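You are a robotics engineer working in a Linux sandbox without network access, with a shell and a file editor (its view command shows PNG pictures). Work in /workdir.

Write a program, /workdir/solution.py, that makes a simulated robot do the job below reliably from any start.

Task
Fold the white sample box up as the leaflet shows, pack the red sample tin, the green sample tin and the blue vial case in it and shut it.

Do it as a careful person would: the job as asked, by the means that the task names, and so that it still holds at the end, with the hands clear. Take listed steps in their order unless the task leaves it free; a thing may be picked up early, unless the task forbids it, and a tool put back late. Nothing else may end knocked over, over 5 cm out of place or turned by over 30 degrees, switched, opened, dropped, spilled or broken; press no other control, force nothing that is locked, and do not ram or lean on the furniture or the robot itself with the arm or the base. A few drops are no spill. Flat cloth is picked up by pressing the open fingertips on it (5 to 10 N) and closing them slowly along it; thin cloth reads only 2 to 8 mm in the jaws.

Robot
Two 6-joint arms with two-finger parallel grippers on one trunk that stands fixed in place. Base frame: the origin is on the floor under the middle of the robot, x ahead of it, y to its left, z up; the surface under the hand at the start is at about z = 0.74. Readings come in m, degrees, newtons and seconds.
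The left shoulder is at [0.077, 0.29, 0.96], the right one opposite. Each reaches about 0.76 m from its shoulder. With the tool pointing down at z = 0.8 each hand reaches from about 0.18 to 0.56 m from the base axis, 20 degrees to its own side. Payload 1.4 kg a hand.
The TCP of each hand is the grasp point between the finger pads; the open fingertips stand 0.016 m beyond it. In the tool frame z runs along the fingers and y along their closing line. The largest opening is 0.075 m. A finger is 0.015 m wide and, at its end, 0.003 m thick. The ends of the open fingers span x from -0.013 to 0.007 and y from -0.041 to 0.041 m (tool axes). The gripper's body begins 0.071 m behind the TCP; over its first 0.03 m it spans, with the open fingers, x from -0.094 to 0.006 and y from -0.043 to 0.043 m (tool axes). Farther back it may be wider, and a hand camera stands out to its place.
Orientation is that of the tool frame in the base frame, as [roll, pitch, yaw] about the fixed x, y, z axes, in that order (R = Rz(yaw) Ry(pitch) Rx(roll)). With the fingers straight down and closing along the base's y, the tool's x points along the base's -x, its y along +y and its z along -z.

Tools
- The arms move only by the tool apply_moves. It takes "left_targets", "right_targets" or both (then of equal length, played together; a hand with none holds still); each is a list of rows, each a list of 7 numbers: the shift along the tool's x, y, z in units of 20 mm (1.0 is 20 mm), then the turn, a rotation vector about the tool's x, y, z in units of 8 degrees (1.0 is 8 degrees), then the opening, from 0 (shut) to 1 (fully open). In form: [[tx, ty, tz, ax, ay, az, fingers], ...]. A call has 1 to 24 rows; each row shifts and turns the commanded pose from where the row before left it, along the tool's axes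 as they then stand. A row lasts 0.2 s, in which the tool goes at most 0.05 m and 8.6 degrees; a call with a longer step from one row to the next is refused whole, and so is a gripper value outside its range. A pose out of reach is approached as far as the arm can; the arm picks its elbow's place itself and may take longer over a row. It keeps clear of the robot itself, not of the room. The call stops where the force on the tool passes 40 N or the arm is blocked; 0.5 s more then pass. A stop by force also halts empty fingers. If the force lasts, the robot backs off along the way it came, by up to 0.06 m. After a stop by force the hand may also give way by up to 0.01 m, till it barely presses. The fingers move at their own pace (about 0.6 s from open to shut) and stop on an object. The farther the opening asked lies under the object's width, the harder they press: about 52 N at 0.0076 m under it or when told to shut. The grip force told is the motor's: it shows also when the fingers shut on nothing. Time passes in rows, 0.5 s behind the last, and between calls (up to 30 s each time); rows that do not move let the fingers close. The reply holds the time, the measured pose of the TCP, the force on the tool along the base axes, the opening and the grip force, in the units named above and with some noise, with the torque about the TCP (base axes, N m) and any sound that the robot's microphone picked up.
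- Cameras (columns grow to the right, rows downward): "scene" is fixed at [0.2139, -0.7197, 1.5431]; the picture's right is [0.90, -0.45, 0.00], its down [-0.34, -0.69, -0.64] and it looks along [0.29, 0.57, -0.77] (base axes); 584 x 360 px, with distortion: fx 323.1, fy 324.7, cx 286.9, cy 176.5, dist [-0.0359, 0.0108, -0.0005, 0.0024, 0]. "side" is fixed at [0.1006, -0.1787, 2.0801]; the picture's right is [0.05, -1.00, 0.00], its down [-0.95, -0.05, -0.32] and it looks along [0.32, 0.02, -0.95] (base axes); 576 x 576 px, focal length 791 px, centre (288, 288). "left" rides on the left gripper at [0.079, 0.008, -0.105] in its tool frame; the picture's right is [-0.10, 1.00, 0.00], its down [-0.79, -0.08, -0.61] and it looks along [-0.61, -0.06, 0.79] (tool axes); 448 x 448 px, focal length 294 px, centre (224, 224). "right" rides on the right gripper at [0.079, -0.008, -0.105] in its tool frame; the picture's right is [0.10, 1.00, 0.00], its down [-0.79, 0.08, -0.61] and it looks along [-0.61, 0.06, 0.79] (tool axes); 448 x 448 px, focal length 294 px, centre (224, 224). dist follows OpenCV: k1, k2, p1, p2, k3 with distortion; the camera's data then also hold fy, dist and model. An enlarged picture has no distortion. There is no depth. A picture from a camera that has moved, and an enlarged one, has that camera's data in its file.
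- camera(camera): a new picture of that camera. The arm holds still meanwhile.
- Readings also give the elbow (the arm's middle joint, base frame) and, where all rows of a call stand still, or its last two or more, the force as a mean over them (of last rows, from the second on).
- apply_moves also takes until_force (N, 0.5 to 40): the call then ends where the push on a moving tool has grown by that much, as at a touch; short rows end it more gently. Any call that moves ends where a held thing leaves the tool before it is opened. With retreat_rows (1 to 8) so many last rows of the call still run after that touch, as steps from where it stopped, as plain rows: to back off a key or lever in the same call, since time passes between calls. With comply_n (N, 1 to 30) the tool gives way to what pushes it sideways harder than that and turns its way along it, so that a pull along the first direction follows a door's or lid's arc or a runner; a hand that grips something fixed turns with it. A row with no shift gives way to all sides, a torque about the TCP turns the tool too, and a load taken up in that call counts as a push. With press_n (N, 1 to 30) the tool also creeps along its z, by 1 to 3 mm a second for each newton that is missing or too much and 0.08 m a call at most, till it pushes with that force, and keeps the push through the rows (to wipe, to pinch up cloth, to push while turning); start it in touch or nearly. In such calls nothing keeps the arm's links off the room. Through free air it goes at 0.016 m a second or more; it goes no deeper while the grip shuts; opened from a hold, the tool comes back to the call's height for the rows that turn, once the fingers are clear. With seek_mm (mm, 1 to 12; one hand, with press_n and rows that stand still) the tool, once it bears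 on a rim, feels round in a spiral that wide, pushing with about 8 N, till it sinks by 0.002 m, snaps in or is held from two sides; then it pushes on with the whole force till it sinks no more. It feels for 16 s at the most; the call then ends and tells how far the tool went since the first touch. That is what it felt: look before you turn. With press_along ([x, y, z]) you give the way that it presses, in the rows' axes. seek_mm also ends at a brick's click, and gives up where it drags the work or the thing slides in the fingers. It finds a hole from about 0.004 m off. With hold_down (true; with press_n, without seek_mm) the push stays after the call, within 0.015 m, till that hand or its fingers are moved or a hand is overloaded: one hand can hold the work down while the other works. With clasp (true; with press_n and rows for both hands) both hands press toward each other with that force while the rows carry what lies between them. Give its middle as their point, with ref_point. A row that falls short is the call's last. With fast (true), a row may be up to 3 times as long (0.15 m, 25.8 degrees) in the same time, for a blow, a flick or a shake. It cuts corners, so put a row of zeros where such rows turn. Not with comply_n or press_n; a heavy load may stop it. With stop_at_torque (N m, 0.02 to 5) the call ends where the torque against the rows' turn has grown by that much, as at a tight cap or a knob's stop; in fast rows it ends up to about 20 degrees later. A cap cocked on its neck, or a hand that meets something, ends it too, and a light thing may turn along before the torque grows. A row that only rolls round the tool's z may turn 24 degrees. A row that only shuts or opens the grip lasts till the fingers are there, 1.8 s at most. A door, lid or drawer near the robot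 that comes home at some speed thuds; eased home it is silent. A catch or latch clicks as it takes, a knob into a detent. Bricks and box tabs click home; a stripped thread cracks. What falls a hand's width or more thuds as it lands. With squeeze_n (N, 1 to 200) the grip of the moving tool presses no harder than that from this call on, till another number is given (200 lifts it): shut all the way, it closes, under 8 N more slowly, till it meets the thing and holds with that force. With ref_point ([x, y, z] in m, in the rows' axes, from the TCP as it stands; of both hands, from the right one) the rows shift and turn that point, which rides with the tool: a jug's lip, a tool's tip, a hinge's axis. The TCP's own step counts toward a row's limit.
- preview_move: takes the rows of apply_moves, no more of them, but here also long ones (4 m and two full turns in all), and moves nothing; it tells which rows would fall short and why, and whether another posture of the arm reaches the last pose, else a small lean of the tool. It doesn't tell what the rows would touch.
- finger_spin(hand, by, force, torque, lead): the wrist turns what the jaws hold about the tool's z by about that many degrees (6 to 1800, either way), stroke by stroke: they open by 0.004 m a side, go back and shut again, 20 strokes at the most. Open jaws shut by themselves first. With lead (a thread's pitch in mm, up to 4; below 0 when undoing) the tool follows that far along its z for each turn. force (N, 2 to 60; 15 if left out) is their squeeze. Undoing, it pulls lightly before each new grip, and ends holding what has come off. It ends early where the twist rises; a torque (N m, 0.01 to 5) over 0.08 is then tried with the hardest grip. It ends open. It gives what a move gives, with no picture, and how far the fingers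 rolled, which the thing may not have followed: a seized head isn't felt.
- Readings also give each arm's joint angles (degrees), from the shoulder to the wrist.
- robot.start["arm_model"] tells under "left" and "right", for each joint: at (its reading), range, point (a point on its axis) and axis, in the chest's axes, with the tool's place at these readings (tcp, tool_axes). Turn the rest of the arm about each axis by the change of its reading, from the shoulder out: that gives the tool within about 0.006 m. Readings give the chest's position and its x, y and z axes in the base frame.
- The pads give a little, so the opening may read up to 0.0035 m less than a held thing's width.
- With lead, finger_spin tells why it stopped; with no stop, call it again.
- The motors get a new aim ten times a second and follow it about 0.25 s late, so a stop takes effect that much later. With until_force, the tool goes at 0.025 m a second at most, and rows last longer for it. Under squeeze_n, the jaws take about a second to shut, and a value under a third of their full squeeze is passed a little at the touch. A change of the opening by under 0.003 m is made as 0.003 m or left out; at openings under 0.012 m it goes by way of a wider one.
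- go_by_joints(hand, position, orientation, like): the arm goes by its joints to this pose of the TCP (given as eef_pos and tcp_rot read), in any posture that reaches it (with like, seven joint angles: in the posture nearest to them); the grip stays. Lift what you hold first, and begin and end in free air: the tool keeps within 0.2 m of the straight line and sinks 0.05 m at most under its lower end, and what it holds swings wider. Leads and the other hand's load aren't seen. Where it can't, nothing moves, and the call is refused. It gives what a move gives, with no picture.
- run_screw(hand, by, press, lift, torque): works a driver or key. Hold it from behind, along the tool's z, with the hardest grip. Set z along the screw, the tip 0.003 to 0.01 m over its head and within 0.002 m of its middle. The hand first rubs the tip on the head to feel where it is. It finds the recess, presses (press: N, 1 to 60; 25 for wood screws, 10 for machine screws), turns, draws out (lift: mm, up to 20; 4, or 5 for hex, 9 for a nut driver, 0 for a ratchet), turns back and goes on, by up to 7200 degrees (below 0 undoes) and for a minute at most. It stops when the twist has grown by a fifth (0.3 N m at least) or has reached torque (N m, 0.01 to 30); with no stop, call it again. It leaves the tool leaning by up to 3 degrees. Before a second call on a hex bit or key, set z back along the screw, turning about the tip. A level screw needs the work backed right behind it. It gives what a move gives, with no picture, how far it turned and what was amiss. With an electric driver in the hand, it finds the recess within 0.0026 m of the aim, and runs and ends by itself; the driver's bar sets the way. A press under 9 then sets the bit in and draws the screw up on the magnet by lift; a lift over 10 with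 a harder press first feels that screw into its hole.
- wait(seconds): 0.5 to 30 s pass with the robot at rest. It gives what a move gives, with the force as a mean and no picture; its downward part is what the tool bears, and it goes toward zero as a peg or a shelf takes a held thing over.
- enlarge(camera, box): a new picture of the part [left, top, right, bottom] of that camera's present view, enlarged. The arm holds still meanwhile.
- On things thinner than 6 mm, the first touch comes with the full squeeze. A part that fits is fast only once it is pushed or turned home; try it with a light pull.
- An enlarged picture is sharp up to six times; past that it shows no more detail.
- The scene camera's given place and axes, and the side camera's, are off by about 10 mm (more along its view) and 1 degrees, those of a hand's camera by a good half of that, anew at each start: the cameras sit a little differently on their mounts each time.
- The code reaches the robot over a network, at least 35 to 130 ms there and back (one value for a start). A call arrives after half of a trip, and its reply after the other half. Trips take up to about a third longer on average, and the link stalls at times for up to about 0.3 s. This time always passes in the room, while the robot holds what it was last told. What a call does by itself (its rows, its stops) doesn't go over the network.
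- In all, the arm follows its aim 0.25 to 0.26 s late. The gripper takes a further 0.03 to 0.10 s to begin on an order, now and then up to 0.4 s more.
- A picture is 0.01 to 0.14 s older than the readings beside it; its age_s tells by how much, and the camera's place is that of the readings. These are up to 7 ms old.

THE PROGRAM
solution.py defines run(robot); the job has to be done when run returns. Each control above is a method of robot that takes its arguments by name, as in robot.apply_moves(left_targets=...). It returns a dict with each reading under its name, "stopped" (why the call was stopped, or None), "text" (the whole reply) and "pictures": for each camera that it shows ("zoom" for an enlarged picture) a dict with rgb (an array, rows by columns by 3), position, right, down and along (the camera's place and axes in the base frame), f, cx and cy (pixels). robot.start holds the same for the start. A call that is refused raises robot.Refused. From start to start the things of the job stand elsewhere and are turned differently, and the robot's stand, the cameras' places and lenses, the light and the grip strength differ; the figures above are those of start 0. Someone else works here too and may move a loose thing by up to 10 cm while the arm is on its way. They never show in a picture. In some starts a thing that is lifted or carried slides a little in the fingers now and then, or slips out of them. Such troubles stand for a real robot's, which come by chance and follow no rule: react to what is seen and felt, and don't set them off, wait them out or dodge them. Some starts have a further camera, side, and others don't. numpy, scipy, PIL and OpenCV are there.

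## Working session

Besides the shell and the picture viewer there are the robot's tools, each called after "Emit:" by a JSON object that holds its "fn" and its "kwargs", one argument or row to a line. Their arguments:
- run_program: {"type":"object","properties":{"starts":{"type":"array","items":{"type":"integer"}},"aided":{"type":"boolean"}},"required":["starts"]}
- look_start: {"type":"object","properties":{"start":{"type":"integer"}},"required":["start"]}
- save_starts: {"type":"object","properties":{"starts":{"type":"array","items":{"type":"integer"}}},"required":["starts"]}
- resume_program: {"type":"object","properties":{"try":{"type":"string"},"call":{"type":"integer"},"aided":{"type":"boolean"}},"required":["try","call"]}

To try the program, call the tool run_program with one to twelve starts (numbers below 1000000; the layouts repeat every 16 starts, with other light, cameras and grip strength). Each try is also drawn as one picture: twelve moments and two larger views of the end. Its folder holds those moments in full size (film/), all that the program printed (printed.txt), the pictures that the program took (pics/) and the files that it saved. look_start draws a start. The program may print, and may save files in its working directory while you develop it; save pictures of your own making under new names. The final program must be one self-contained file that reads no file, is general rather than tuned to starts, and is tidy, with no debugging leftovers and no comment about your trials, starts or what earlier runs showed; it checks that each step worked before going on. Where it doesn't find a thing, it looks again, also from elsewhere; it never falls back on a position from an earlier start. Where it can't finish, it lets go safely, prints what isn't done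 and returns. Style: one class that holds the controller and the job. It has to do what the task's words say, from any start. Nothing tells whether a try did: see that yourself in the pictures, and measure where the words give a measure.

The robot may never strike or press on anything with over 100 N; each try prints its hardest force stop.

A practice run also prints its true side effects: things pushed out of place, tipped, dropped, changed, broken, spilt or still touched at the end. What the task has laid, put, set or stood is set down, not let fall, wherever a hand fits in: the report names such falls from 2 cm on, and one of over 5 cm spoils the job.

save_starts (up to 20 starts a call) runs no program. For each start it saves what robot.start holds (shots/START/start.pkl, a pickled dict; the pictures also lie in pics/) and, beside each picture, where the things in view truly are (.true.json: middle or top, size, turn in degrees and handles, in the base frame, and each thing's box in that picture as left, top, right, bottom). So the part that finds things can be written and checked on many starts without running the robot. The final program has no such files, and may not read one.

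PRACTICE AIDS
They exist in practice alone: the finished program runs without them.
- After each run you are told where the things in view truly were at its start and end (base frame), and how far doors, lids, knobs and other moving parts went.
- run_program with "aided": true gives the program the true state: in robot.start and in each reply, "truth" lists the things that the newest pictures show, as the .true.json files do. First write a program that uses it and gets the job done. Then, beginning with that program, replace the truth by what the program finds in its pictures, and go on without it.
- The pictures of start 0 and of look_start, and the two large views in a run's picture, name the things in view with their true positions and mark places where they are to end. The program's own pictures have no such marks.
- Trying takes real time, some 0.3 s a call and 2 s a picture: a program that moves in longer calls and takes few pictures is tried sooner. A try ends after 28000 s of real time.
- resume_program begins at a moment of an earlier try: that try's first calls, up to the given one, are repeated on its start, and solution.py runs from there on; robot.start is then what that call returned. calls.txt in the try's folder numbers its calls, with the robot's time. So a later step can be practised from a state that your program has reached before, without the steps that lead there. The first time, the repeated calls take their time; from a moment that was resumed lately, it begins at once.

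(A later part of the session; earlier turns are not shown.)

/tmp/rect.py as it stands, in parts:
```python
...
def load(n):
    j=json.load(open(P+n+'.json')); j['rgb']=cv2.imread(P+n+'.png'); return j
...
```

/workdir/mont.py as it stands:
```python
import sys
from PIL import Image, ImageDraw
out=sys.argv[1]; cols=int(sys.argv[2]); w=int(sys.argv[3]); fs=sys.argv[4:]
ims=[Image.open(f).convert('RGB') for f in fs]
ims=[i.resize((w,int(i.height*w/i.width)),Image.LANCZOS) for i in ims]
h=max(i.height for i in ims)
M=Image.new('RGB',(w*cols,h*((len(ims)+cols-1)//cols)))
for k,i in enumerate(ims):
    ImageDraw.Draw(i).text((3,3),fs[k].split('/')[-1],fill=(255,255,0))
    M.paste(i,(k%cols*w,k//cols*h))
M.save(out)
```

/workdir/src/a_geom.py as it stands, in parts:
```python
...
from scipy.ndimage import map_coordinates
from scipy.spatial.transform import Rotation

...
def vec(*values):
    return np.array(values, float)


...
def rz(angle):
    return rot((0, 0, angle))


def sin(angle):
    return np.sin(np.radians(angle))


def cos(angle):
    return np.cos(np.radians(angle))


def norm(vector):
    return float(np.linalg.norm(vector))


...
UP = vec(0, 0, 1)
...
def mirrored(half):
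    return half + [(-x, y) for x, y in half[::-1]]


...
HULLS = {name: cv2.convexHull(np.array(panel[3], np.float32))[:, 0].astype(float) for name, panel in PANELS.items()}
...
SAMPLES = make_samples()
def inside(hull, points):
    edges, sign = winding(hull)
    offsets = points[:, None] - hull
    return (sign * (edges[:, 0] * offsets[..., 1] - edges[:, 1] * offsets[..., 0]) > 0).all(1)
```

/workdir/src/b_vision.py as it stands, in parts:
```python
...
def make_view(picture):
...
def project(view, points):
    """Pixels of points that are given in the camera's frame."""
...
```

View /workdir/v/a.png

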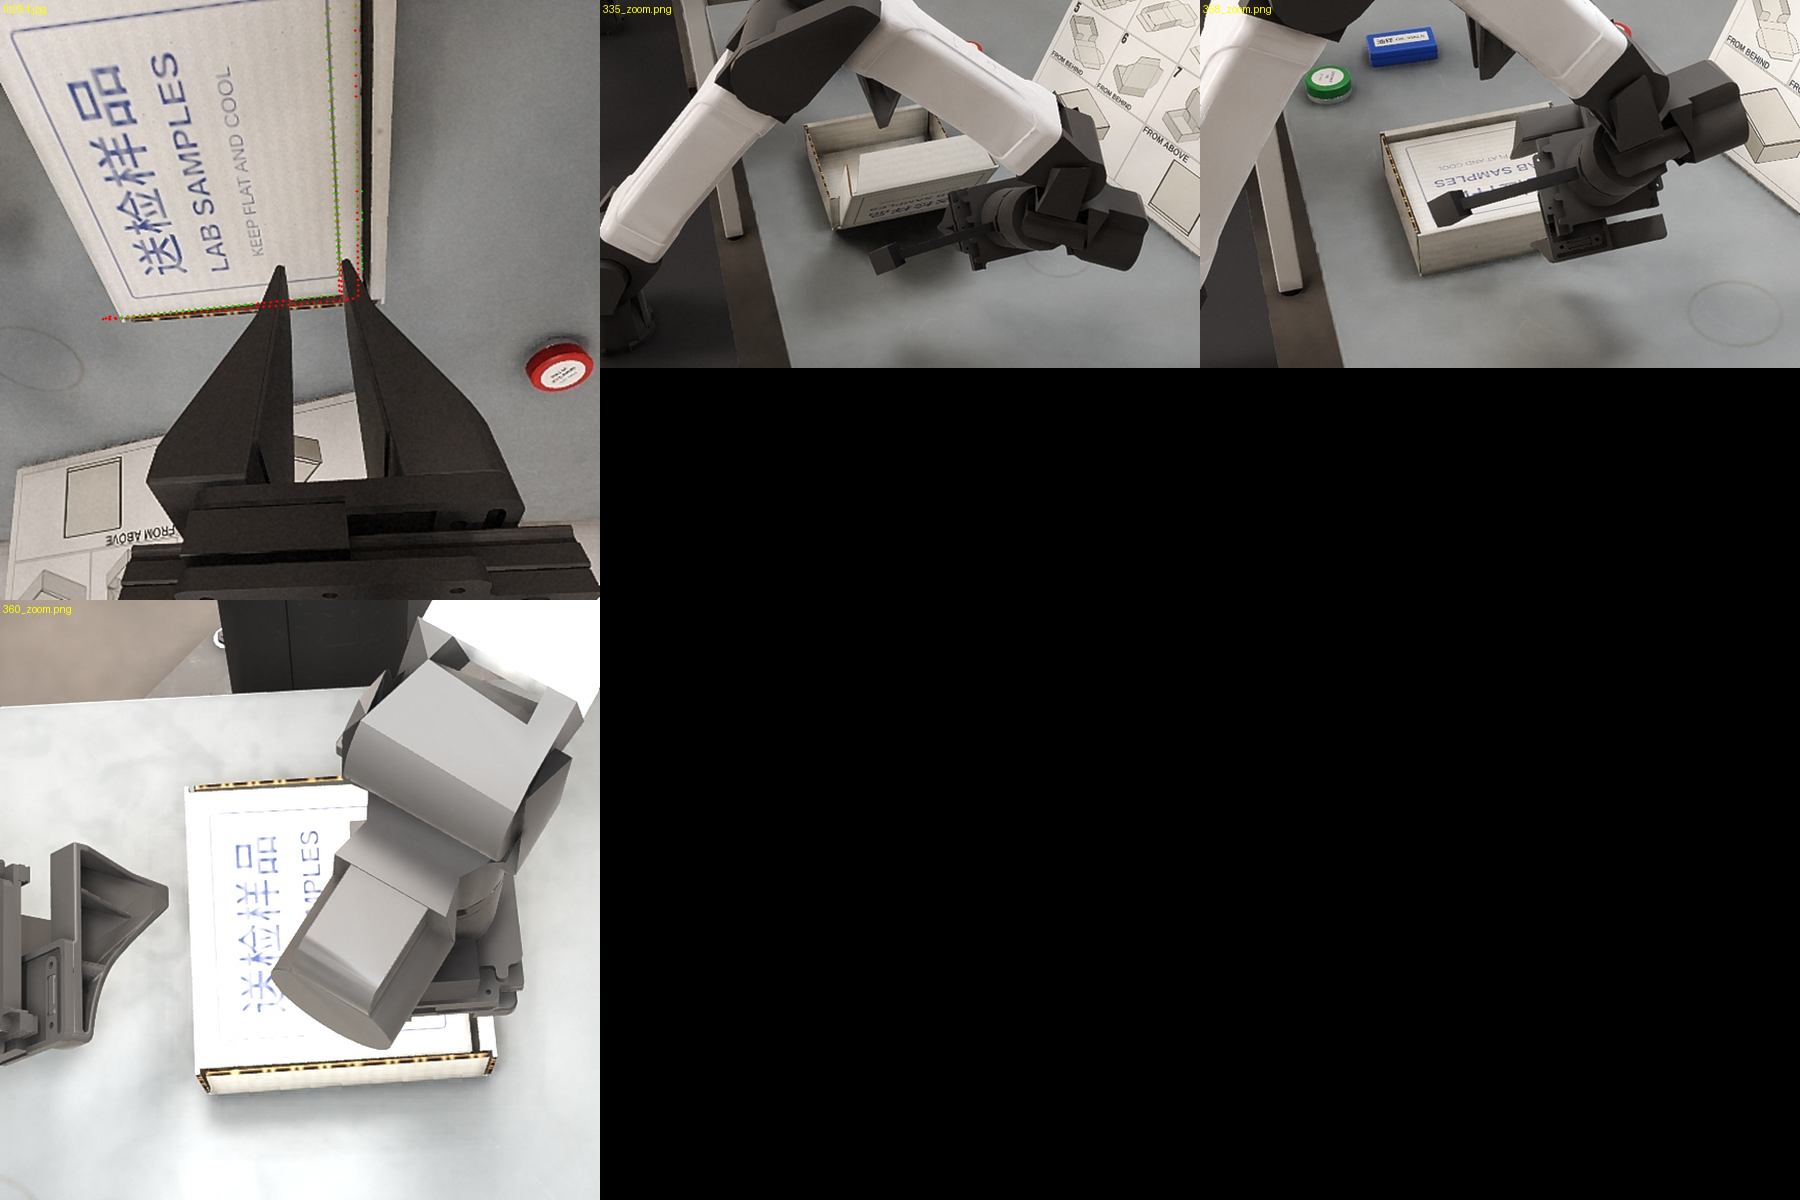

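```bash
cd /workdir
ls shots | tr '\n' ' '; ls shots/3 shots/3/pics; python3 mont.py v/a.png 4 480 $(for i in $(seq 0 15); do ls shots/$i/pics/*scene.png; done); stat -c '%y %n' runs/063_start15/solution.py runs/064_start15/* | head
```

```text
0 1 10 1000 101 11 118 12 123455 13 135 14 15 16 2 2001 3 30002 33 4 400003 5 50 500012 6 67 7 77773 8 84 9 999998 shots/3:
pics
start.pkl

shots/3/pics:
000_left.json
000_left.png
000_left.true.json
000_right.json
000_right.png
000_right.true.json
000_scene.json
000_scene.png
000_scene.true.json
000_side.json
000_side.png
000_side.true.json
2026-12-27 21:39:48.836861297 +0000 runs/063_start15/solution.py
1970-01-01 00:00:00.000000000 +0000 runs/064_start15/calls.txt
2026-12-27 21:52:23.491027924 +0000 runs/064_start15/film
1970-01-01 00:00:00.000000000 +0000 runs/064_start15/film.png
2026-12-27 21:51:04.891261698 +0000 runs/064_start15/fit275.jpg
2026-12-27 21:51:18.846206009 +0000 runs/064_start15/fit282.jpg
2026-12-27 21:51:47.714502198 +0000 runs/064_start15/fit294.jpg
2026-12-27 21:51:43.535026239 +0000 runs/064_start15/log.txt
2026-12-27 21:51:18.848778471 +0000 runs/064_start15/mark_over.pkl
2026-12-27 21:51:59.434926761 +0000 runs/064_start15/mark_shut.pkl
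```

View /workdir/v/a.png

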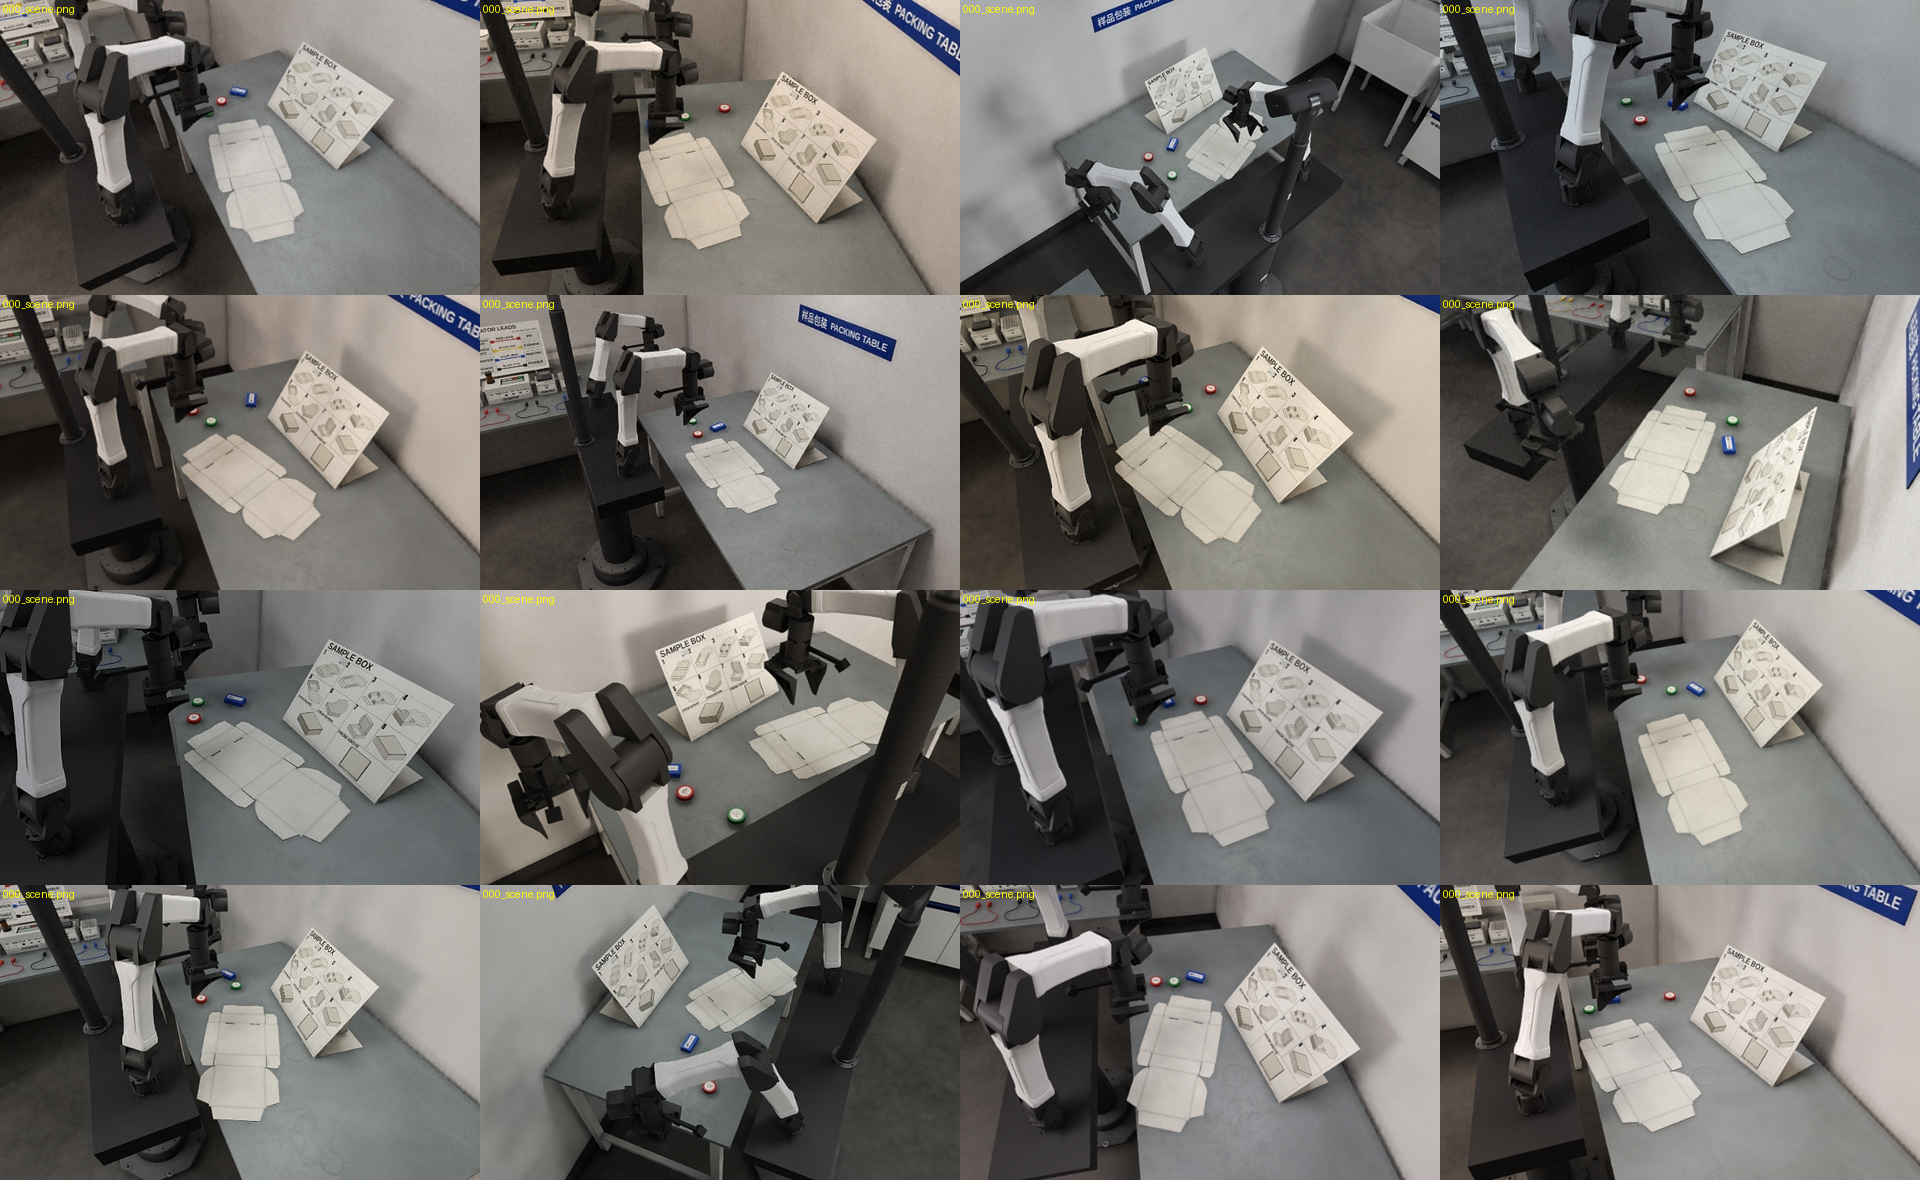

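```bash
cd /workdir; python3 mont.py v/a.png 6 320 $(for i in $(seq 0 15); do ls shots/$i/pics/*left.png; done); python3 - <<'E'
import json,glob,pickle,numpy as np
for i in range(16):
    T={}
    for f in glob.glob(f'shots/{i}/pics/*.true.json'):
        j=json.load(open(f)); j=j if isinstance(j,list) else j.get('things',j)
        for t in j: T.setdefault(t['name'],t)
    if i==0: print([ (k,v) for k,v in T.items() if 'white' not in k or 'inside' in k])
    s=pickle.load(open(f'shots/{i}/start.pkl','rb'))
    print(i,[(k[:3],[int(c*1000) for c in T[k]['centre'][:2]],T[k].get('yaw')) for k in ('red sample tin','green sample tin','blue vial case') if k in T], np.round(np.array(s['left_eef_pos'])*1000), s['chest position'])
E
```

```text
[('red sample tin', {'name': 'red sample tin', 'centre': [0.554, 0.121, 0.75], 'size': [0.049, 0.049, 0.021], 'yaw': 42.0, 'tilt': 0, 'foot_top_z': [0.74, 0.761], 'box': [118, 262, 147, 290]}), ('white sample box inside', {'name': 'white sample box inside', 'top': [0.515, -0.201, 0.743], 'size': [0.146, 0.126], 'yaw': 166.0}), ('green sample tin', {'name': 'green sample tin', 'centre': [0.47, 0.084, 0.75], 'size': [0.049, 0.049, 0.021], 'yaw': 9.0, 'tilt': 0, 'foot_top_z': [0.74, 0.761], 'box': [133, 307, 162, 336]}), ('blue vial case', {'name': 'blue vial case', 'centre': [0.654, 0.147, 0.75], 'size': [0.075, 0.042, 0.021], 'yaw': -45.0, 'tilt': 0, 'foot_top_z': [0.74, 0.761], 'box': [101, 203, 148, 245]})]
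0 [('red', [554, 121], 42.0), ('gre', [470, 84], 9.0), ('blu', [654, 147], -45.0)] [304. 138. 974.] [-0.0, 0.0, 0.9601]
1 [('red', [609, 261], -163.0), ('gre', [442, 226], -116.0), ('blu', [313, 186], -86.0)] [336. 209. 981.] [-0.0001, 0.0, 0.9601]
2 [('red', [646, 112], 94.0), ('gre', [484, 89], -5.0), ('blu', [637, -30], 124.0)] [353. 482. 956.] [0.0, -0.0, 0.9599]
3 [('red', [377, 67], 139.0), ('gre', [390, 223], 59.0), ('blu', [557, 104], 110.0)] [309. 120. 978.] [-0.0, -0.0001, 0.9599]
4 [('red', [398, 110], -48.0), ('gre', [448, 20], 75.0), ('blu', [649, 95], 64.0)] [321.  83. 952.] [0.0, 0.0001, 0.9599]
5 [('red', [477, -9], 140.0), ('gre', [501, 120], 150.0), ('blu', [597, 14], -170.0)] [365. 462. 952.] [0.0002, -0.0001, 0.96]
6 [('red', [654, 135], -54.0), ('gre', [516, 75], -105.0), ('blu', [432, 291], -61.0)] [304. 140. 982.] [-0.0, -0.0002, 0.9598]
7 [('red', [415, 246], 111.0), ('gre', [630, 142], 32.0), ('blu', [657, 14], -66.0)] [332. 216. 950.] [0.0, -0.0, 0.9598]
8 [('red', [384, 182], 111.0), ('gre', [413, 282], 154.0), ('blu', [551, 266], -39.0)] [370. 232. 950.] [0.0, 0.0001, 0.9599]
9 [('red', [404, 111], -51.0), ('gre', [264, 38], 5.0), ('blu', [509, 110], -125.0)] [291. 415. 972.] [-0.0001, 0.0, 0.96]
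10 [('red', [591, 116], 165.0), ('gre', [348, 104], -113.0), ('blu', [470, 178], -85.0)] [ 259.   92. 1016.] [-0.0001, 0.0001, 0.9602]
11 [('red', [405, 253], 163.0), ('gre', [517, 145], 66.0), ('blu', [623, 126], 121.0)] [357. 216. 951.] [0.0002, 0.0, 0.96]
12 [('red', [340, 133], -117.0), ('gre', [512, 163], -84.0), ('blu', [514, 268], -65.0)] [349. 185. 950.] [0.0001, 0.0001, 0.9599]
13 [('red', [355, 218], 8.0), ('gre', [409, 101], -138.0), ('blu', [497, 69], -94.0)] [348. 496. 951.] [0.0001, -0.0001, 0.9599]
14 [('red', [385, 234], 1.0), ('gre', [458, 220], 84.0), ('blu', [550, 235], -29.0)] [ 306.  248. 1023.] [-0.0001, 0.0002, 0.9601]
15 [('red', [588, 240], 145.0), ('gre', [267, 242], -108.0), ('blu', [358, 295], -3.0)] [286. 274. 950.] [0.0001, -0.0001, 0.9601]
```

View /workdir/v/a.png

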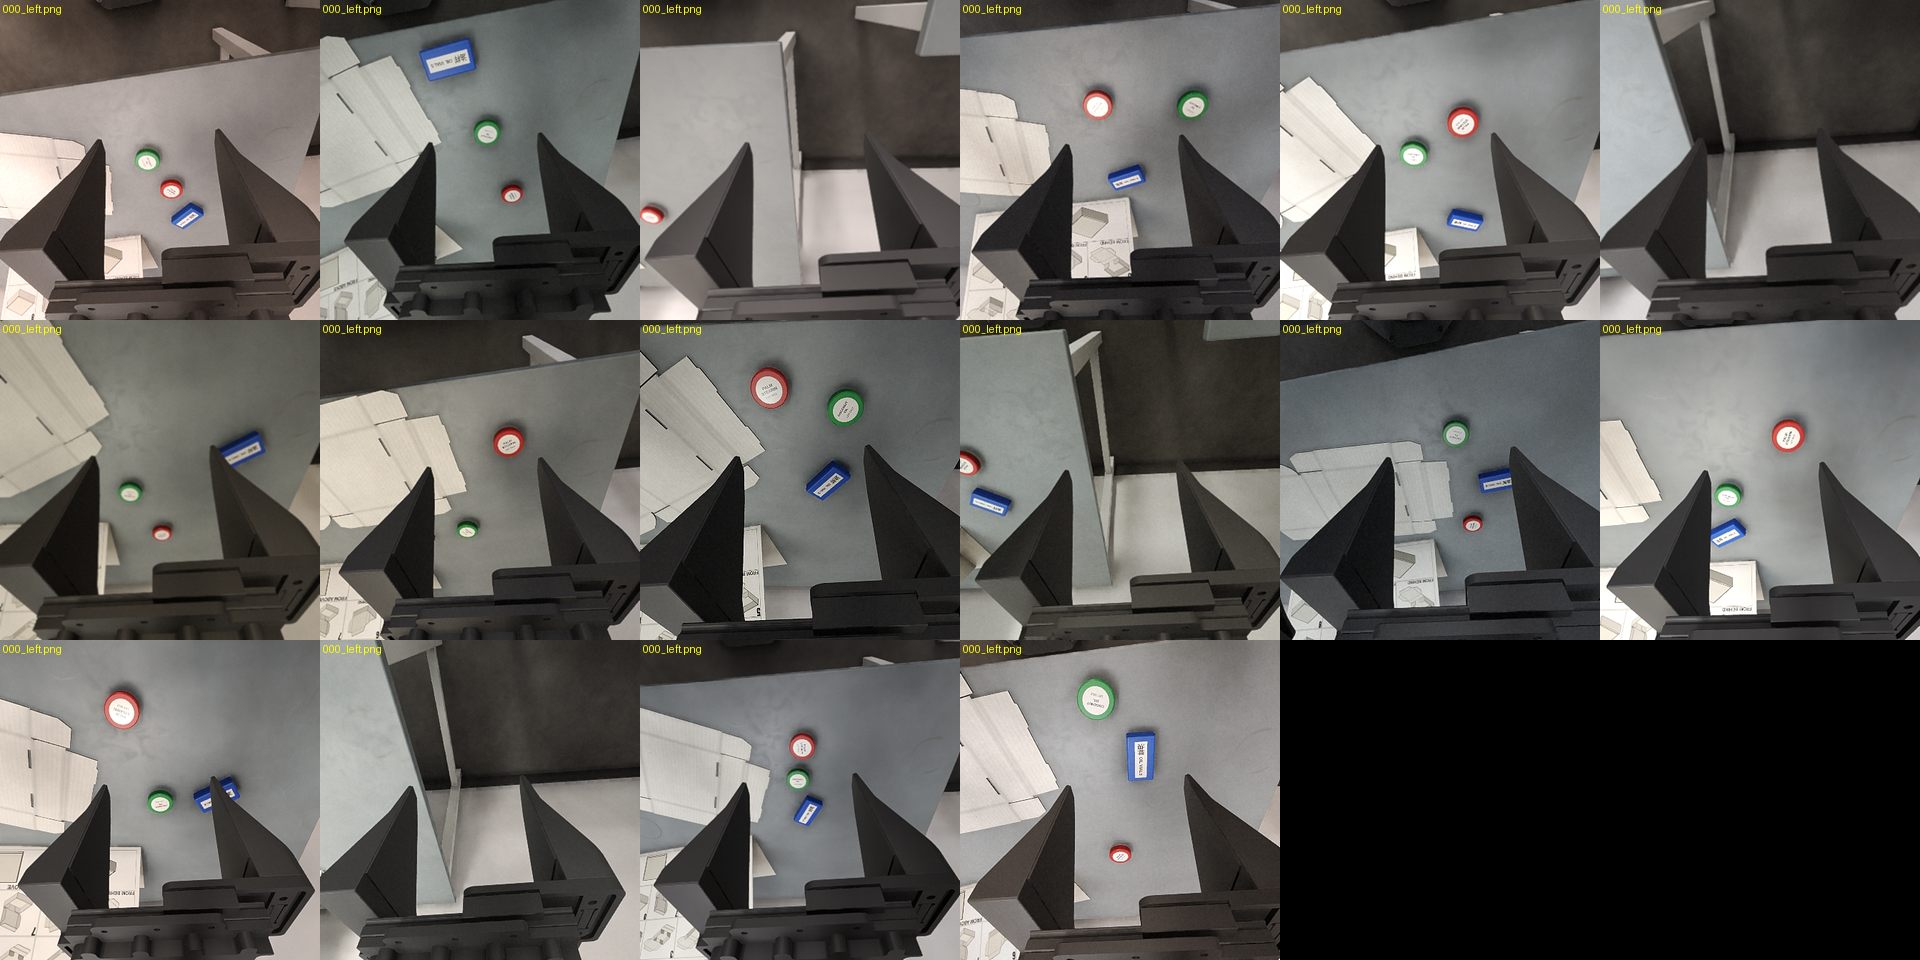

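```bash
cd /workdir; python3 - <<'E'
import cv2,numpy as np
ims=[]
for n,(x,y) in ((15,(190,83)),(8,(181,94)),(3,(194,146)),(12,(172,98)),(1,(180,84)),(15,(254,163)),(8,(262,224)),(4,(260,308))):
    im=cv2.imread(f'shots/{n}/pics/000_left.png'); ims.append(cv2.resize(im[y-45:y+45,x-45:x+45],None,fx=4,fy=4,interpolation=cv2.INTER_CUBIC))
cv2.imwrite('v/a.png',np.vstack([np.hstack(ims[:4]),np.hstack(ims[4:])]))
E
cat >> src/b_vision.py <<'E'


# ---------------------------------------------------------------- the bench and the items

TABLE = 740.
CELL = 4.
BENCH_X, BENCH_Y = np.arange(100, 800, CELL), np.arange(-780, 440, CELL)
RIM = np.array([(24.5 * cos(angle), 24.5 * sin(angle)) for angle in range(0, 360, 15)])
CASE = np.array(mirrored([(36, -21), (37.5, -19.5), (37.5, 19.5), (36, 21)]))
# Each item's colour channel, outline, width in the jaws, lowest coloured height, and its spot in the box.
ITEMS = {'red sample tin': Record(channel=0, outline=RIM, width=49, foot=12, spot=(30, 27)),
         'green sample tin': Record(channel=1, outline=RIM, width=49, foot=12, spot=(30, -34)),
         'blue vial case': Record(channel=2, outline=CASE, width=42, foot=1, spot=(-34, -3))}
ITEM_HEIGHT = 21.


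def flat(points, height=0.):
    return np.c_[points, np.full(len(points), height)]


def plan_view(view):
    """The picture's colours laid out on the table's plane (rows along x, columns along y), and where it shows that."""
    points = np.stack([*np.meshgrid(BENCH_X, BENCH_Y, indexing='ij'), np.full((len(BENCH_X), len(BENCH_Y)), TABLE)], -1)
    local = (points - view.eye) @ view.turn
    pixels = project(view, local)
    shown = (local[..., 2] > 50) & (pixels > 0).all(2) & (pixels < view.size - 1).all(2)
    return cv2.remap(cv2.GaussianBlur(view.rgb.astype(np.float32), (0, 0), .7), pixels.astype(np.float32), None, 1), shown


def find_blank(view):
    """The flat blank's x, y and yaw in the base frame, and how much of its outline shows there."""
    colours, shown = plan_view(view)
    shade = np.log(colours.mean(2) + 8)
    slopes = np.dstack([cv2.Sobel(shade, -1, 0, 1, ksize=5), cv2.Sobel(shade, -1, 1, 0, ksize=5)]) / 48
    slopes *= (cv2.erode(shown.astype(np.uint8), np.ones((7, 7))) / np.hypot(np.linalg.norm(slopes, axis=2), .12))[..., None]
    points = SAMPLES[SAMPLES[:, 7] == 0]
    outer = ~np.any([inside(hull, points[:, 1:3] - 8 * points[:, 5:7]) for hull in HULLS.values()], 0)
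    best, half = (0, None), 88
    padded = cv2.copyMakeBorder(slopes.astype(np.float32), half, half, half, half, cv2.BORDER_CONSTANT)
    for yaw in np.arange(-60, 60.1, 1.5):
        turn, pattern = rz(yaw)[:2, :2], np.zeros((2 * half + 1, 2 * half + 1, 2), np.float32)
        np.add.at(pattern, tuple(np.round(points[outer, 1:3] @ turn.T / CELL + half).astype(int).T), points[outer, 5:7] @ turn.T)
        _, score, _, (column, row) = cv2.minMaxLoc(cv2.matchTemplate(padded, pattern, cv2.TM_CCORR) / outer.sum())
        best = max(best, (score, (BENCH_X[row], BENCH_Y[column], yaw)), key=lambda entry: entry[0])
    return best


def find_table_edge(view, blank):
    """The x of the table's near edge: the first line along y, seen from the blank, at which the colour steps."""
    colours, shown = plan_view(view)
    shade = np.log(colours + 8)
    steps = np.abs(shade[2:] - shade[:-2]).mean(2)
    beside = np.abs(BENCH_Y + 150) < 450
    shares, slope = np.zeros(len(steps)), BENCH_Y[beside] - blank[1]
    usable = (shown[2:] & shown[:-2])[:, beside]
    marked = (steps[:, beside] > .12) & usable
    for tilt in np.linspace(-.04, .04, 9):
        rows = np.clip(np.arange(len(steps))[:, None] + np.round(tilt * slope / CELL).astype(int), 0, len(steps) - 1)
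        shares = np.maximum(shares, np.take_along_axis(marked, rows, 0).mean(1))
    shares[BENCH_X[1:-1] > blank[0] - 80] = 0
    row = np.flatnonzero(shares >= .75 * shares.max())[-1]
    return BENCH_X[row], shares[row], shares


def find_item(view, name, turn, eye):
    """An item's place, yaw and misfit (mm) in a frame whose z = 0 it lies on; turn and eye are the camera's there."""
    item, colours = ITEMS[name], cv2.GaussianBlur(view.rgb.astype(np.float32), (0, 0), .8)
    own = colours[..., item.channel]
    mask = ((own - np.delete(colours, item.channel, 2).max(2)) / (own + 25) > .17).astype(np.uint8)
    corners = np.vstack([flat(item.outline, item.foot), flat(item.outline, ITEM_HEIGHT)])
    ways, best = RIM / 24.5, None

    def outline(x):
        return project(view, (corners @ rz(x[3]).T + x[:3] - eye) @ turn)

    for contour in cv2.findContours(cv2.morphologyEx(mask, cv2.MORPH_OPEN, np.ones((2, 2)), anchor=(0, 0)) & mask,
                                    cv2.RETR_EXTERNAL, cv2.CHAIN_APPROX_NONE)[0]:
        hull = cv2.convexHull(contour)[:, 0].astype(np.float32)
        ray = turn @ np.r_[((hull.min(0) + hull.max(0)) / 2 - view.centre) / view.focal, 1]
        depth = (ITEM_HEIGHT * .75 - eye[2]) / min(ray[2], -1e-3)
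        start, scale = np.r_[(eye + ray * depth)[:2], 0, 0], depth / view.focal[0]
        share = cv2.contourArea(hull) / max(cv2.contourArea(cv2.convexHull(outline(start).astype(np.float32))), 1)
        if not (.3 < share < 2.5 and depth < 1800 and len(contour) > 14):
            continue
        reach = (hull @ ways.T).max(0) + .3
        for yaw in (0,) if item.outline is RIM else (0, 60, 120):
            fit = least_squares(lambda x: np.r_[((outline(x) @ ways.T).max(0) - reach) * scale, x[2] / 4, (x[3] - yaw) / 100],
                                start + (0, 0, 0, yaw), diff_step=None, max_nfev=25)
            misfit = norm(fit.fun) / np.sqrt(len(ways))
            if best is None or misfit < best.misfit:
                best = Record(place=fit.x[:3], yaw=fit.x[3], misfit=misfit)
    return best
E
sed -i 's/^from scipy.spatial.transform/from scipy.optimize import least_squares\nfrom scipy.spatial.transform/' src/a_geom.py
cat > /tmp/t.py <<'E'
exec(open('/workdir/off.py').read())
import time
for n in sorted(map(int,os.listdir('shots')),key=lambda n:(n%16,n)):
    st=pickle.load(open(f'shots/{n}/start.pkl','rb')); out=f'{n:6d} L{n%16:2d}'
    T={}
    for f in glob.glob(f'shots/{n}/pics/*.true.json'):
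        j=json.load(open(f)); j=j if isinstance(j,list) else j.get('things',j)
        for t in j: T.setdefault(t['name'],t)
    b=T['white sample box']; tb=vec(b['centre'][0]*1000,b['centre'][1]*1000,b['yaw']%360-180)
    for c in ('scene','side'):
        v=make_view(st['pictures'][c]); t=time.time(); sc,p=find_blank(v); e,sh,_=find_table_edge(v,p)
        out+=f' | {c} {sc:.2f} {np.round(vec(*p)-tb)} edge {e-p[0]+tb[0]:.0f} {sh:.2f}'
    print(out,f'{time.time()-t:.1f}s')
E
python3 /tmp/t.py
```

```text
     0 L 0 | scene 0.92 [13. 11.  0.] edge 315 0.97 | side 0.71 [ 5.  7. -1.] edge 315 0.71 0.5s
    16 L 0 | scene 0.90 [-11.  19.   0.] edge 315 0.85 | side 0.92 [ 5. -1.  0.] edge 315 0.93 0.5s
     1 L 1 | scene 0.91 [-33.   4.   2.] edge 261 0.85 | side 0.86 [3. 8. 0.] edge 265 0.67 0.5s
    33 L 1 | scene 0.92 [-9.  4.  0.] edge 261 0.69 | side 0.84 [-5.  8.  0.] edge 273 0.59 0.5s
  2001 L 1 | scene 0.93 [11.  8.  0.] edge 261 0.79 | side 0.85 [-5. -4.  0.] edge 265 0.76 0.5s
     2 L 2 | scene 0.74 [32. 23.  0.] edge 308 0.80 | side 0.79 [-8.  7. -1.] edge 308 0.87 0.5s
    50 L 2 | scene 0.87 [-8.  7. -1.] edge 312 0.68 | side 0.81 [12. 23.  0.] edge 312 0.82 0.6s
 30002 L 2 | scene 0.84 [-20.  -1.  -1.] edge 316 0.79 | side 0.78 [-8. -9.  0.] edge 320 0.55 0.7s
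     3 L 3 | scene 0.87 [-22.  -9.   0.] edge 266 0.79 | side 0.88 [-2.  7.  0.] edge 266 0.82 0.6s
    67 L 3 | scene 0.89 [ 2. 11.  0.] edge 262 0.95 | side 0.81 [14.  3. -1.] edge 266 0.82 0.6s
400003 L 3 | scene 0.93 [-14.  -1.  -1.] edge 262 0.92 | side 0.69 [-14.  -5.   0.] edge 262 0.85 0.6s
     4 L 4 | scene 0.92 [22. -1. -0.] edge 258 0.96 | side 0.83 [ 2. -1. -0.] edge 262 0.82 0.5s
    84 L 4 | scene 0.77 [42. 47. -2.] edge 258 0.67 | side 0.89 [ 2. -1. -0.] edge 262 0.84 0.5s
     5 L 5 | scene 0.89 [ -4. -13.   0.] edge 268 0.97 | side 0.86 [ 0.  3. -1.] edge 264 0.77 0.6s
   101 L 5 | scene 0.89 [ -8. -21.   0.] edge 260 1.00 | side 0.82 [ 4. -1. -1.] edge 264 0.75 0.6s
     6 L 6 | scene 0.84 [11. 19. -2.] edge 213 0.69 | side 0.80 [ 3. 11. -2.] edge 213 0.63 0.6s
   118 L 6 | scene 0.84 [11. -1. -2.] edge 213 0.39 | side 0.77 [-5. -1. -2.] edge 213 0.70 0.6s
     7 L 7 | scene 0.68 [-19.  57.  -2.] edge 311 0.82 | side 0.93 [-3. -3.  0.] edge 315 0.99 0.5s
   135 L 7 | scene 0.85 [13.  9.  2.] edge 323 0.67 | side 0.94 [ 1. -3. -2.] edge 315 0.86 0.6s
     8 L 8 | scene 0.93 [13.  5. -0.] edge 307 0.62 | side 0.71 [ 9.  9. -0.] edge 311 0.57 0.6s
  1000 L 8 | scene 0.82 [-3. 13. -0.] edge 311 0.79 | side 0.75 [13. -7.  1.] edge 315 0.71 0.6s
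     9 L 9 | scene 0.69 [  3. -32.   2.] edge 225 0.75 | side 0.80 [  7. -20.   0.] edge 209 0.79 0.6s
    10 L10 | scene 0.94 [ 0. -9.  2.] edge 344 0.55 | side 0.82 [-4.  3.  0.] edge 212 0.53 0.6s
    11 L11 | scene 0.87 [12. -2. -0.] edge 268 0.80 | side 0.73 [-12.   2.  -0.] edge 264 0.83 0.6s
    12 L12 | scene 0.91 [5. 5. 0.] edge 215 0.61 | side 0.90 [-3. -3.  2.] edge 211 0.70 0.6s
500012 L12 | scene 0.92 [-3.  5.  0.] edge 211 0.65 | side 0.72 [5. 1. 0.] edge 215 0.73 0.6s
    13 L13 | scene 0.82 [-29.  10.  -2.] edge 209 0.75 | side 0.83 [ -5. -10.   0.] edge 213 0.81 0.6s
 77773 L13 | scene 0.73 [ 31. -18.   2.] edge 205 0.82 | side 0.84 [-13. -14.  -2.] edge 213 0.84 0.6s
    14 L14 | scene 0.92 [-25.  17.   0.] edge 265 0.59 | side 0.93 [-5. 17.  0.] edge 265 0.74 0.6s
999998 L14 | scene 0.90 [3. 9. 0.] edge 253 0.71 | side 0.64 [ 7. -7.  0.] edge 261 0.68 0.6s
    15 L15 | scene 0.91 [-5. 13.  1.] edge 213 0.74 | side 0.75 [15.  5. -0.] edge 213 0.79 0.7s
123455 L15 | scene 0.93 [ 3. -7. -0.] edge 217 0.75 | side 0.77 [-5. -3.  1.] edge 213 0.80 0.6s
```

View /workdir/v/a.png

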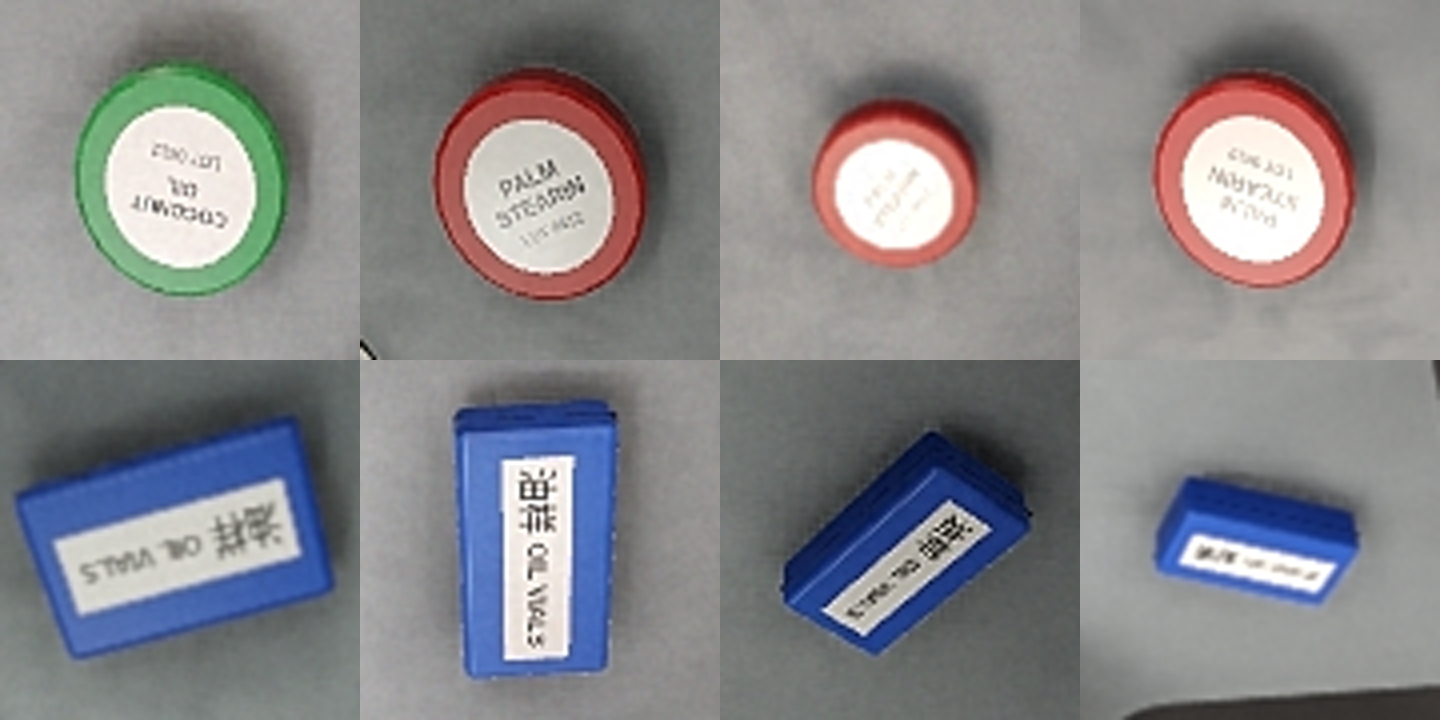

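```bash
cd /workdir; python3 - <<'E'
p='src/b_vision.py'; s=open(p).read()
old=s[s.index("def find_table_edge"):s.index("def find_item")]
new='''def find_table_edge(view, blank):
    """How far the table's near edge lies before the blank's middle: the first long step in colour along y."""
    colours, shown = plan_view(view)
    shade = np.log(colours + 8)
    offsets = np.stack(np.meshgrid(BENCH_X[1:-1] - blank[0], BENCH_Y - blank[1], indexing='ij'), -1)
    across, along = np.moveaxis(offsets @ rz(blank[2])[:2, :2], 2, 0)
    steps = ((np.abs(shade[2:] - shade[:-2]).mean(2) > .12) & shown[2:] & shown[:-2] & (offsets[..., 0] < -60)
             & ((np.abs(across) > 150) | (np.abs(along + 70) > 270)))
    rows = np.arange(len(steps))[:, None]
    shares = np.max([np.take_along_axis(steps, np.clip(rows + np.round(tilt * offsets[..., 1] / CELL).astype(int), 0, rows[-1]), 0).mean(1)
                     for tilt in np.linspace(-.04, .04, 9)], 0)
    row = np.flatnonzero(shares >= .7 * shares.max())[-1]
    return blank[0] - BENCH_X[row], shares[row]


'''
s=s.replace(old,new); open(p,'w').write(s)
E
cat > /tmp/t.py <<'E'
exec(open('/workdir/off.py').read())
import time
for n in sorted(map(int,os.listdir('shots')),key=lambda n:(n%16,n)):
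    st=pickle.load(open(f'shots/{n}/start.pkl','rb')); out=f'{n:6d} L{n%16:2d}'
    T={}
    for f in glob.glob(f'shots/{n}/pics/*.true.json'):
        j=json.load(open(f)); j=j if isinstance(j,list) else j.get('things',j)
        for t in j: T.setdefault(t['name'],t)
    b=T['white sample box']; tb=vec(b['centre'][0]*1000,b['centre'][1]*1000,b['yaw']%360-180)
    for c in ('scene','side'):
        v=make_view(st['pictures'][c]); sc,p=find_blank(v); e,sh=find_table_edge(v,p)
        out+=f' {tb[0]-e:.0f} {sh:.2f}'
    for c in ('left','scene'):
      v=make_view(st['pictures'][c]); out+=' ||'
      for k in ITEMS:
        f=find_item(v,k,v.turn,v.eye-TABLE*UP)
        if f is None: out+=' -'
        else:
            d=f.place[:2]-vec(*T[k]['centre'][:2])*1000
            out+=f' {d[0]:.0f},{d[1]:.0f}'+(f',{(f.yaw-T[k]["yaw"]+90)%180-90:.0f}d' if 'case' in k else '')+f'({f.misfit:.1f})'
    print(out)
E
python3 /tmp/t.py
```

```text
     0 L 0 315 0.71 315 0.44 || -12,13(0.8) 8,8(1.0) 22,19,3d(1.2) || 5,-2(1.2) - 29,46,12d(4.4)
    16 L 0 315 0.59 315 0.62 || -0,8(0.5) 9,4(0.9) 18,13,2d(1.0) || -18,15(1.8) -12,44(4.3) -8,47,0d(2.0)
     1 L 1 261 0.58 265 0.43 || 1,-10(1.0) 11,-17(0.5) 14,-24,3d(0.7) || -44,-14(1.9) -34,46(5.2) -
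    33 L 1 261 0.43 273 0.52 || -3,-12(1.0) 8,-16(0.5) 13,-24,3d(0.7) || -15,-14(1.3) -10,15(1.9) -12,119,-12d(9.2)
  2001 L 1 265 0.39 265 0.62 || - - 72,-51,52d(6.8) || 12,1(1.2) 13,23(2.0) 9,33,-2d(1.5)
     2 L 2 308 0.55 308 0.64 || -8,8(1.5) - - || - - -
    50 L 2 300 0.46 312 0.77 || -7,9(1.2) - - || -10,-8(1.5) -7,18(1.8) -0,28,0d(1.7)
 30002 L 2 316 0.58 320 0.46 || 17,-25(1.1) 23,-22(1.3) 73,-40,35d(4.9) || - - -
     3 L 3 266 0.55 266 0.64 || -13,8(0.3) -7,7(0.6) -1,1,-2d(1.9) || -26,-21(0.9) -5,32(4.3) 73,105,-65d(9.3)
    67 L 3 262 0.73 266 0.61 || -10,2(0.4) 1,0(0.9) 9,-7,-4d(2.4) || -3,16(2.6) - 24,59,-23d(5.2)
400003 L 3 262 0.65 262 0.65 || -15,-0(0.4) -9,-1(0.6) -4,-8,-2d(1.7) || -15,-1(1.4) - -
     4 L 4 258 0.77 262 0.55 || 1,-3(0.5) 10,-3(0.4) 20,6,3d(0.5) || 25,1(3.8) 22,7(3.1) 36,31,-1d(2.5)
    84 L 4 258 0.65 262 0.73 || 13,1(3.8) - - || - - -
     5 L 5 268 0.90 264 0.62 || - - - || - - -
   101 L 5 260 0.91 264 0.55 || - -3,-26(1.1) - || - - -
     6 L 6 213 0.54 213 0.46 || -17,-27(0.9) -5,-20(0.6) 20,-2,-4d(2.1) || 9,4(1.9) - -
   118 L 6 209 0.38 213 0.51 || -11,-21(1.3) 38,-30(5.0) 11,-7,-3d(0.9) || - - 62,82,3d(5.8)
     7 L 7 307 0.72 315 0.61 || -3,8(0.3) 5,14(1.2) - || -15,71(1.5) -13,71(1.5) -16,77,-1d(1.4)
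   135 L 7 315 0.43 319 0.53 || -14,6(0.4) -9,14(1.0) - || - 14,16(0.8) 25,32,4d(1.9)
     8 L 8 307 0.46 311 0.52 || -27,11(0.5) -19,10(0.5) -12,0,-7d(1.3) || 9,-4(1.0) 12,24(2.0) 17,32,-2d(1.6)
  1000 L 8 311 0.61 315 0.50 || -16,15(0.3) -7,12(0.4) 2,4,-6d(1.5) || -6,1(1.5) -9,22(1.4) -6,42,2d(1.5)
     9 L 9 229 0.39 209 0.60 || 11,-17(4.5) - 6,-13,1d(1.8) || -9,-16(1.0) 3,-26(2.2) 90,-84,-84d(10.4)
    10 L10 216 0.49 212 0.42 || 2,21(1.2) 7,7(0.4) 22,18,4d(1.4) || -10,-19(1.2) - 33,86,-38d(9.1)
    11 L11 272 0.49 264 0.71 || 17,-4(0.6) 18,-11(0.8) 35,-20,-0d(1.2) || 21,1(3.9) 15,0(3.1) 25,26,4d(4.2)
    12 L12 215 0.46 211 0.53 || 4,-0(0.3) 3,4(0.9) 93,2,73d(8.0) || -2,-15(1.1) 8,18(2.6) 34,69,-11d(5.4)
500012 L12 211 0.43 219 0.47 || - 22,-1(2.3) - || -10,-3(1.2) 6,36(3.0) -
    13 L13 213 0.59 217 0.47 || - - - || -21,7(1.9) - -15,-10,-1d(2.8)
 77773 L13 205 0.62 213 0.70 || - - - || - - 48,-26,-10d(6.2)
    14 L14 145 0.52 265 0.61 || 4,7(0.5) 9,4(0.8) 16,2,-2d(1.1) || -25,7(1.9) -24,40(3.9) -22,34,1d(1.2)
999998 L14 253 0.52 261 0.50 || 4,6(0.5) 8,4(0.3) 26,1,-2d(0.9) || 3,-11(1.5) 6,12(1.6) 23,64,4d(3.1)
    15 L15 213 0.42 133 0.48 || -12,4(0.9) 1,2(0.3) 4,4,-0d(0.6) || -11,6(0.9) -7,38(2.5) -
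123455 L15 217 0.43 213 0.54 || -8,-2(0.6) 1,-2(0.5) 5,-1,-1d(1.0) || -1,-16(0.9) -1,15(2.6) -2,41,-2d(2.5)
```

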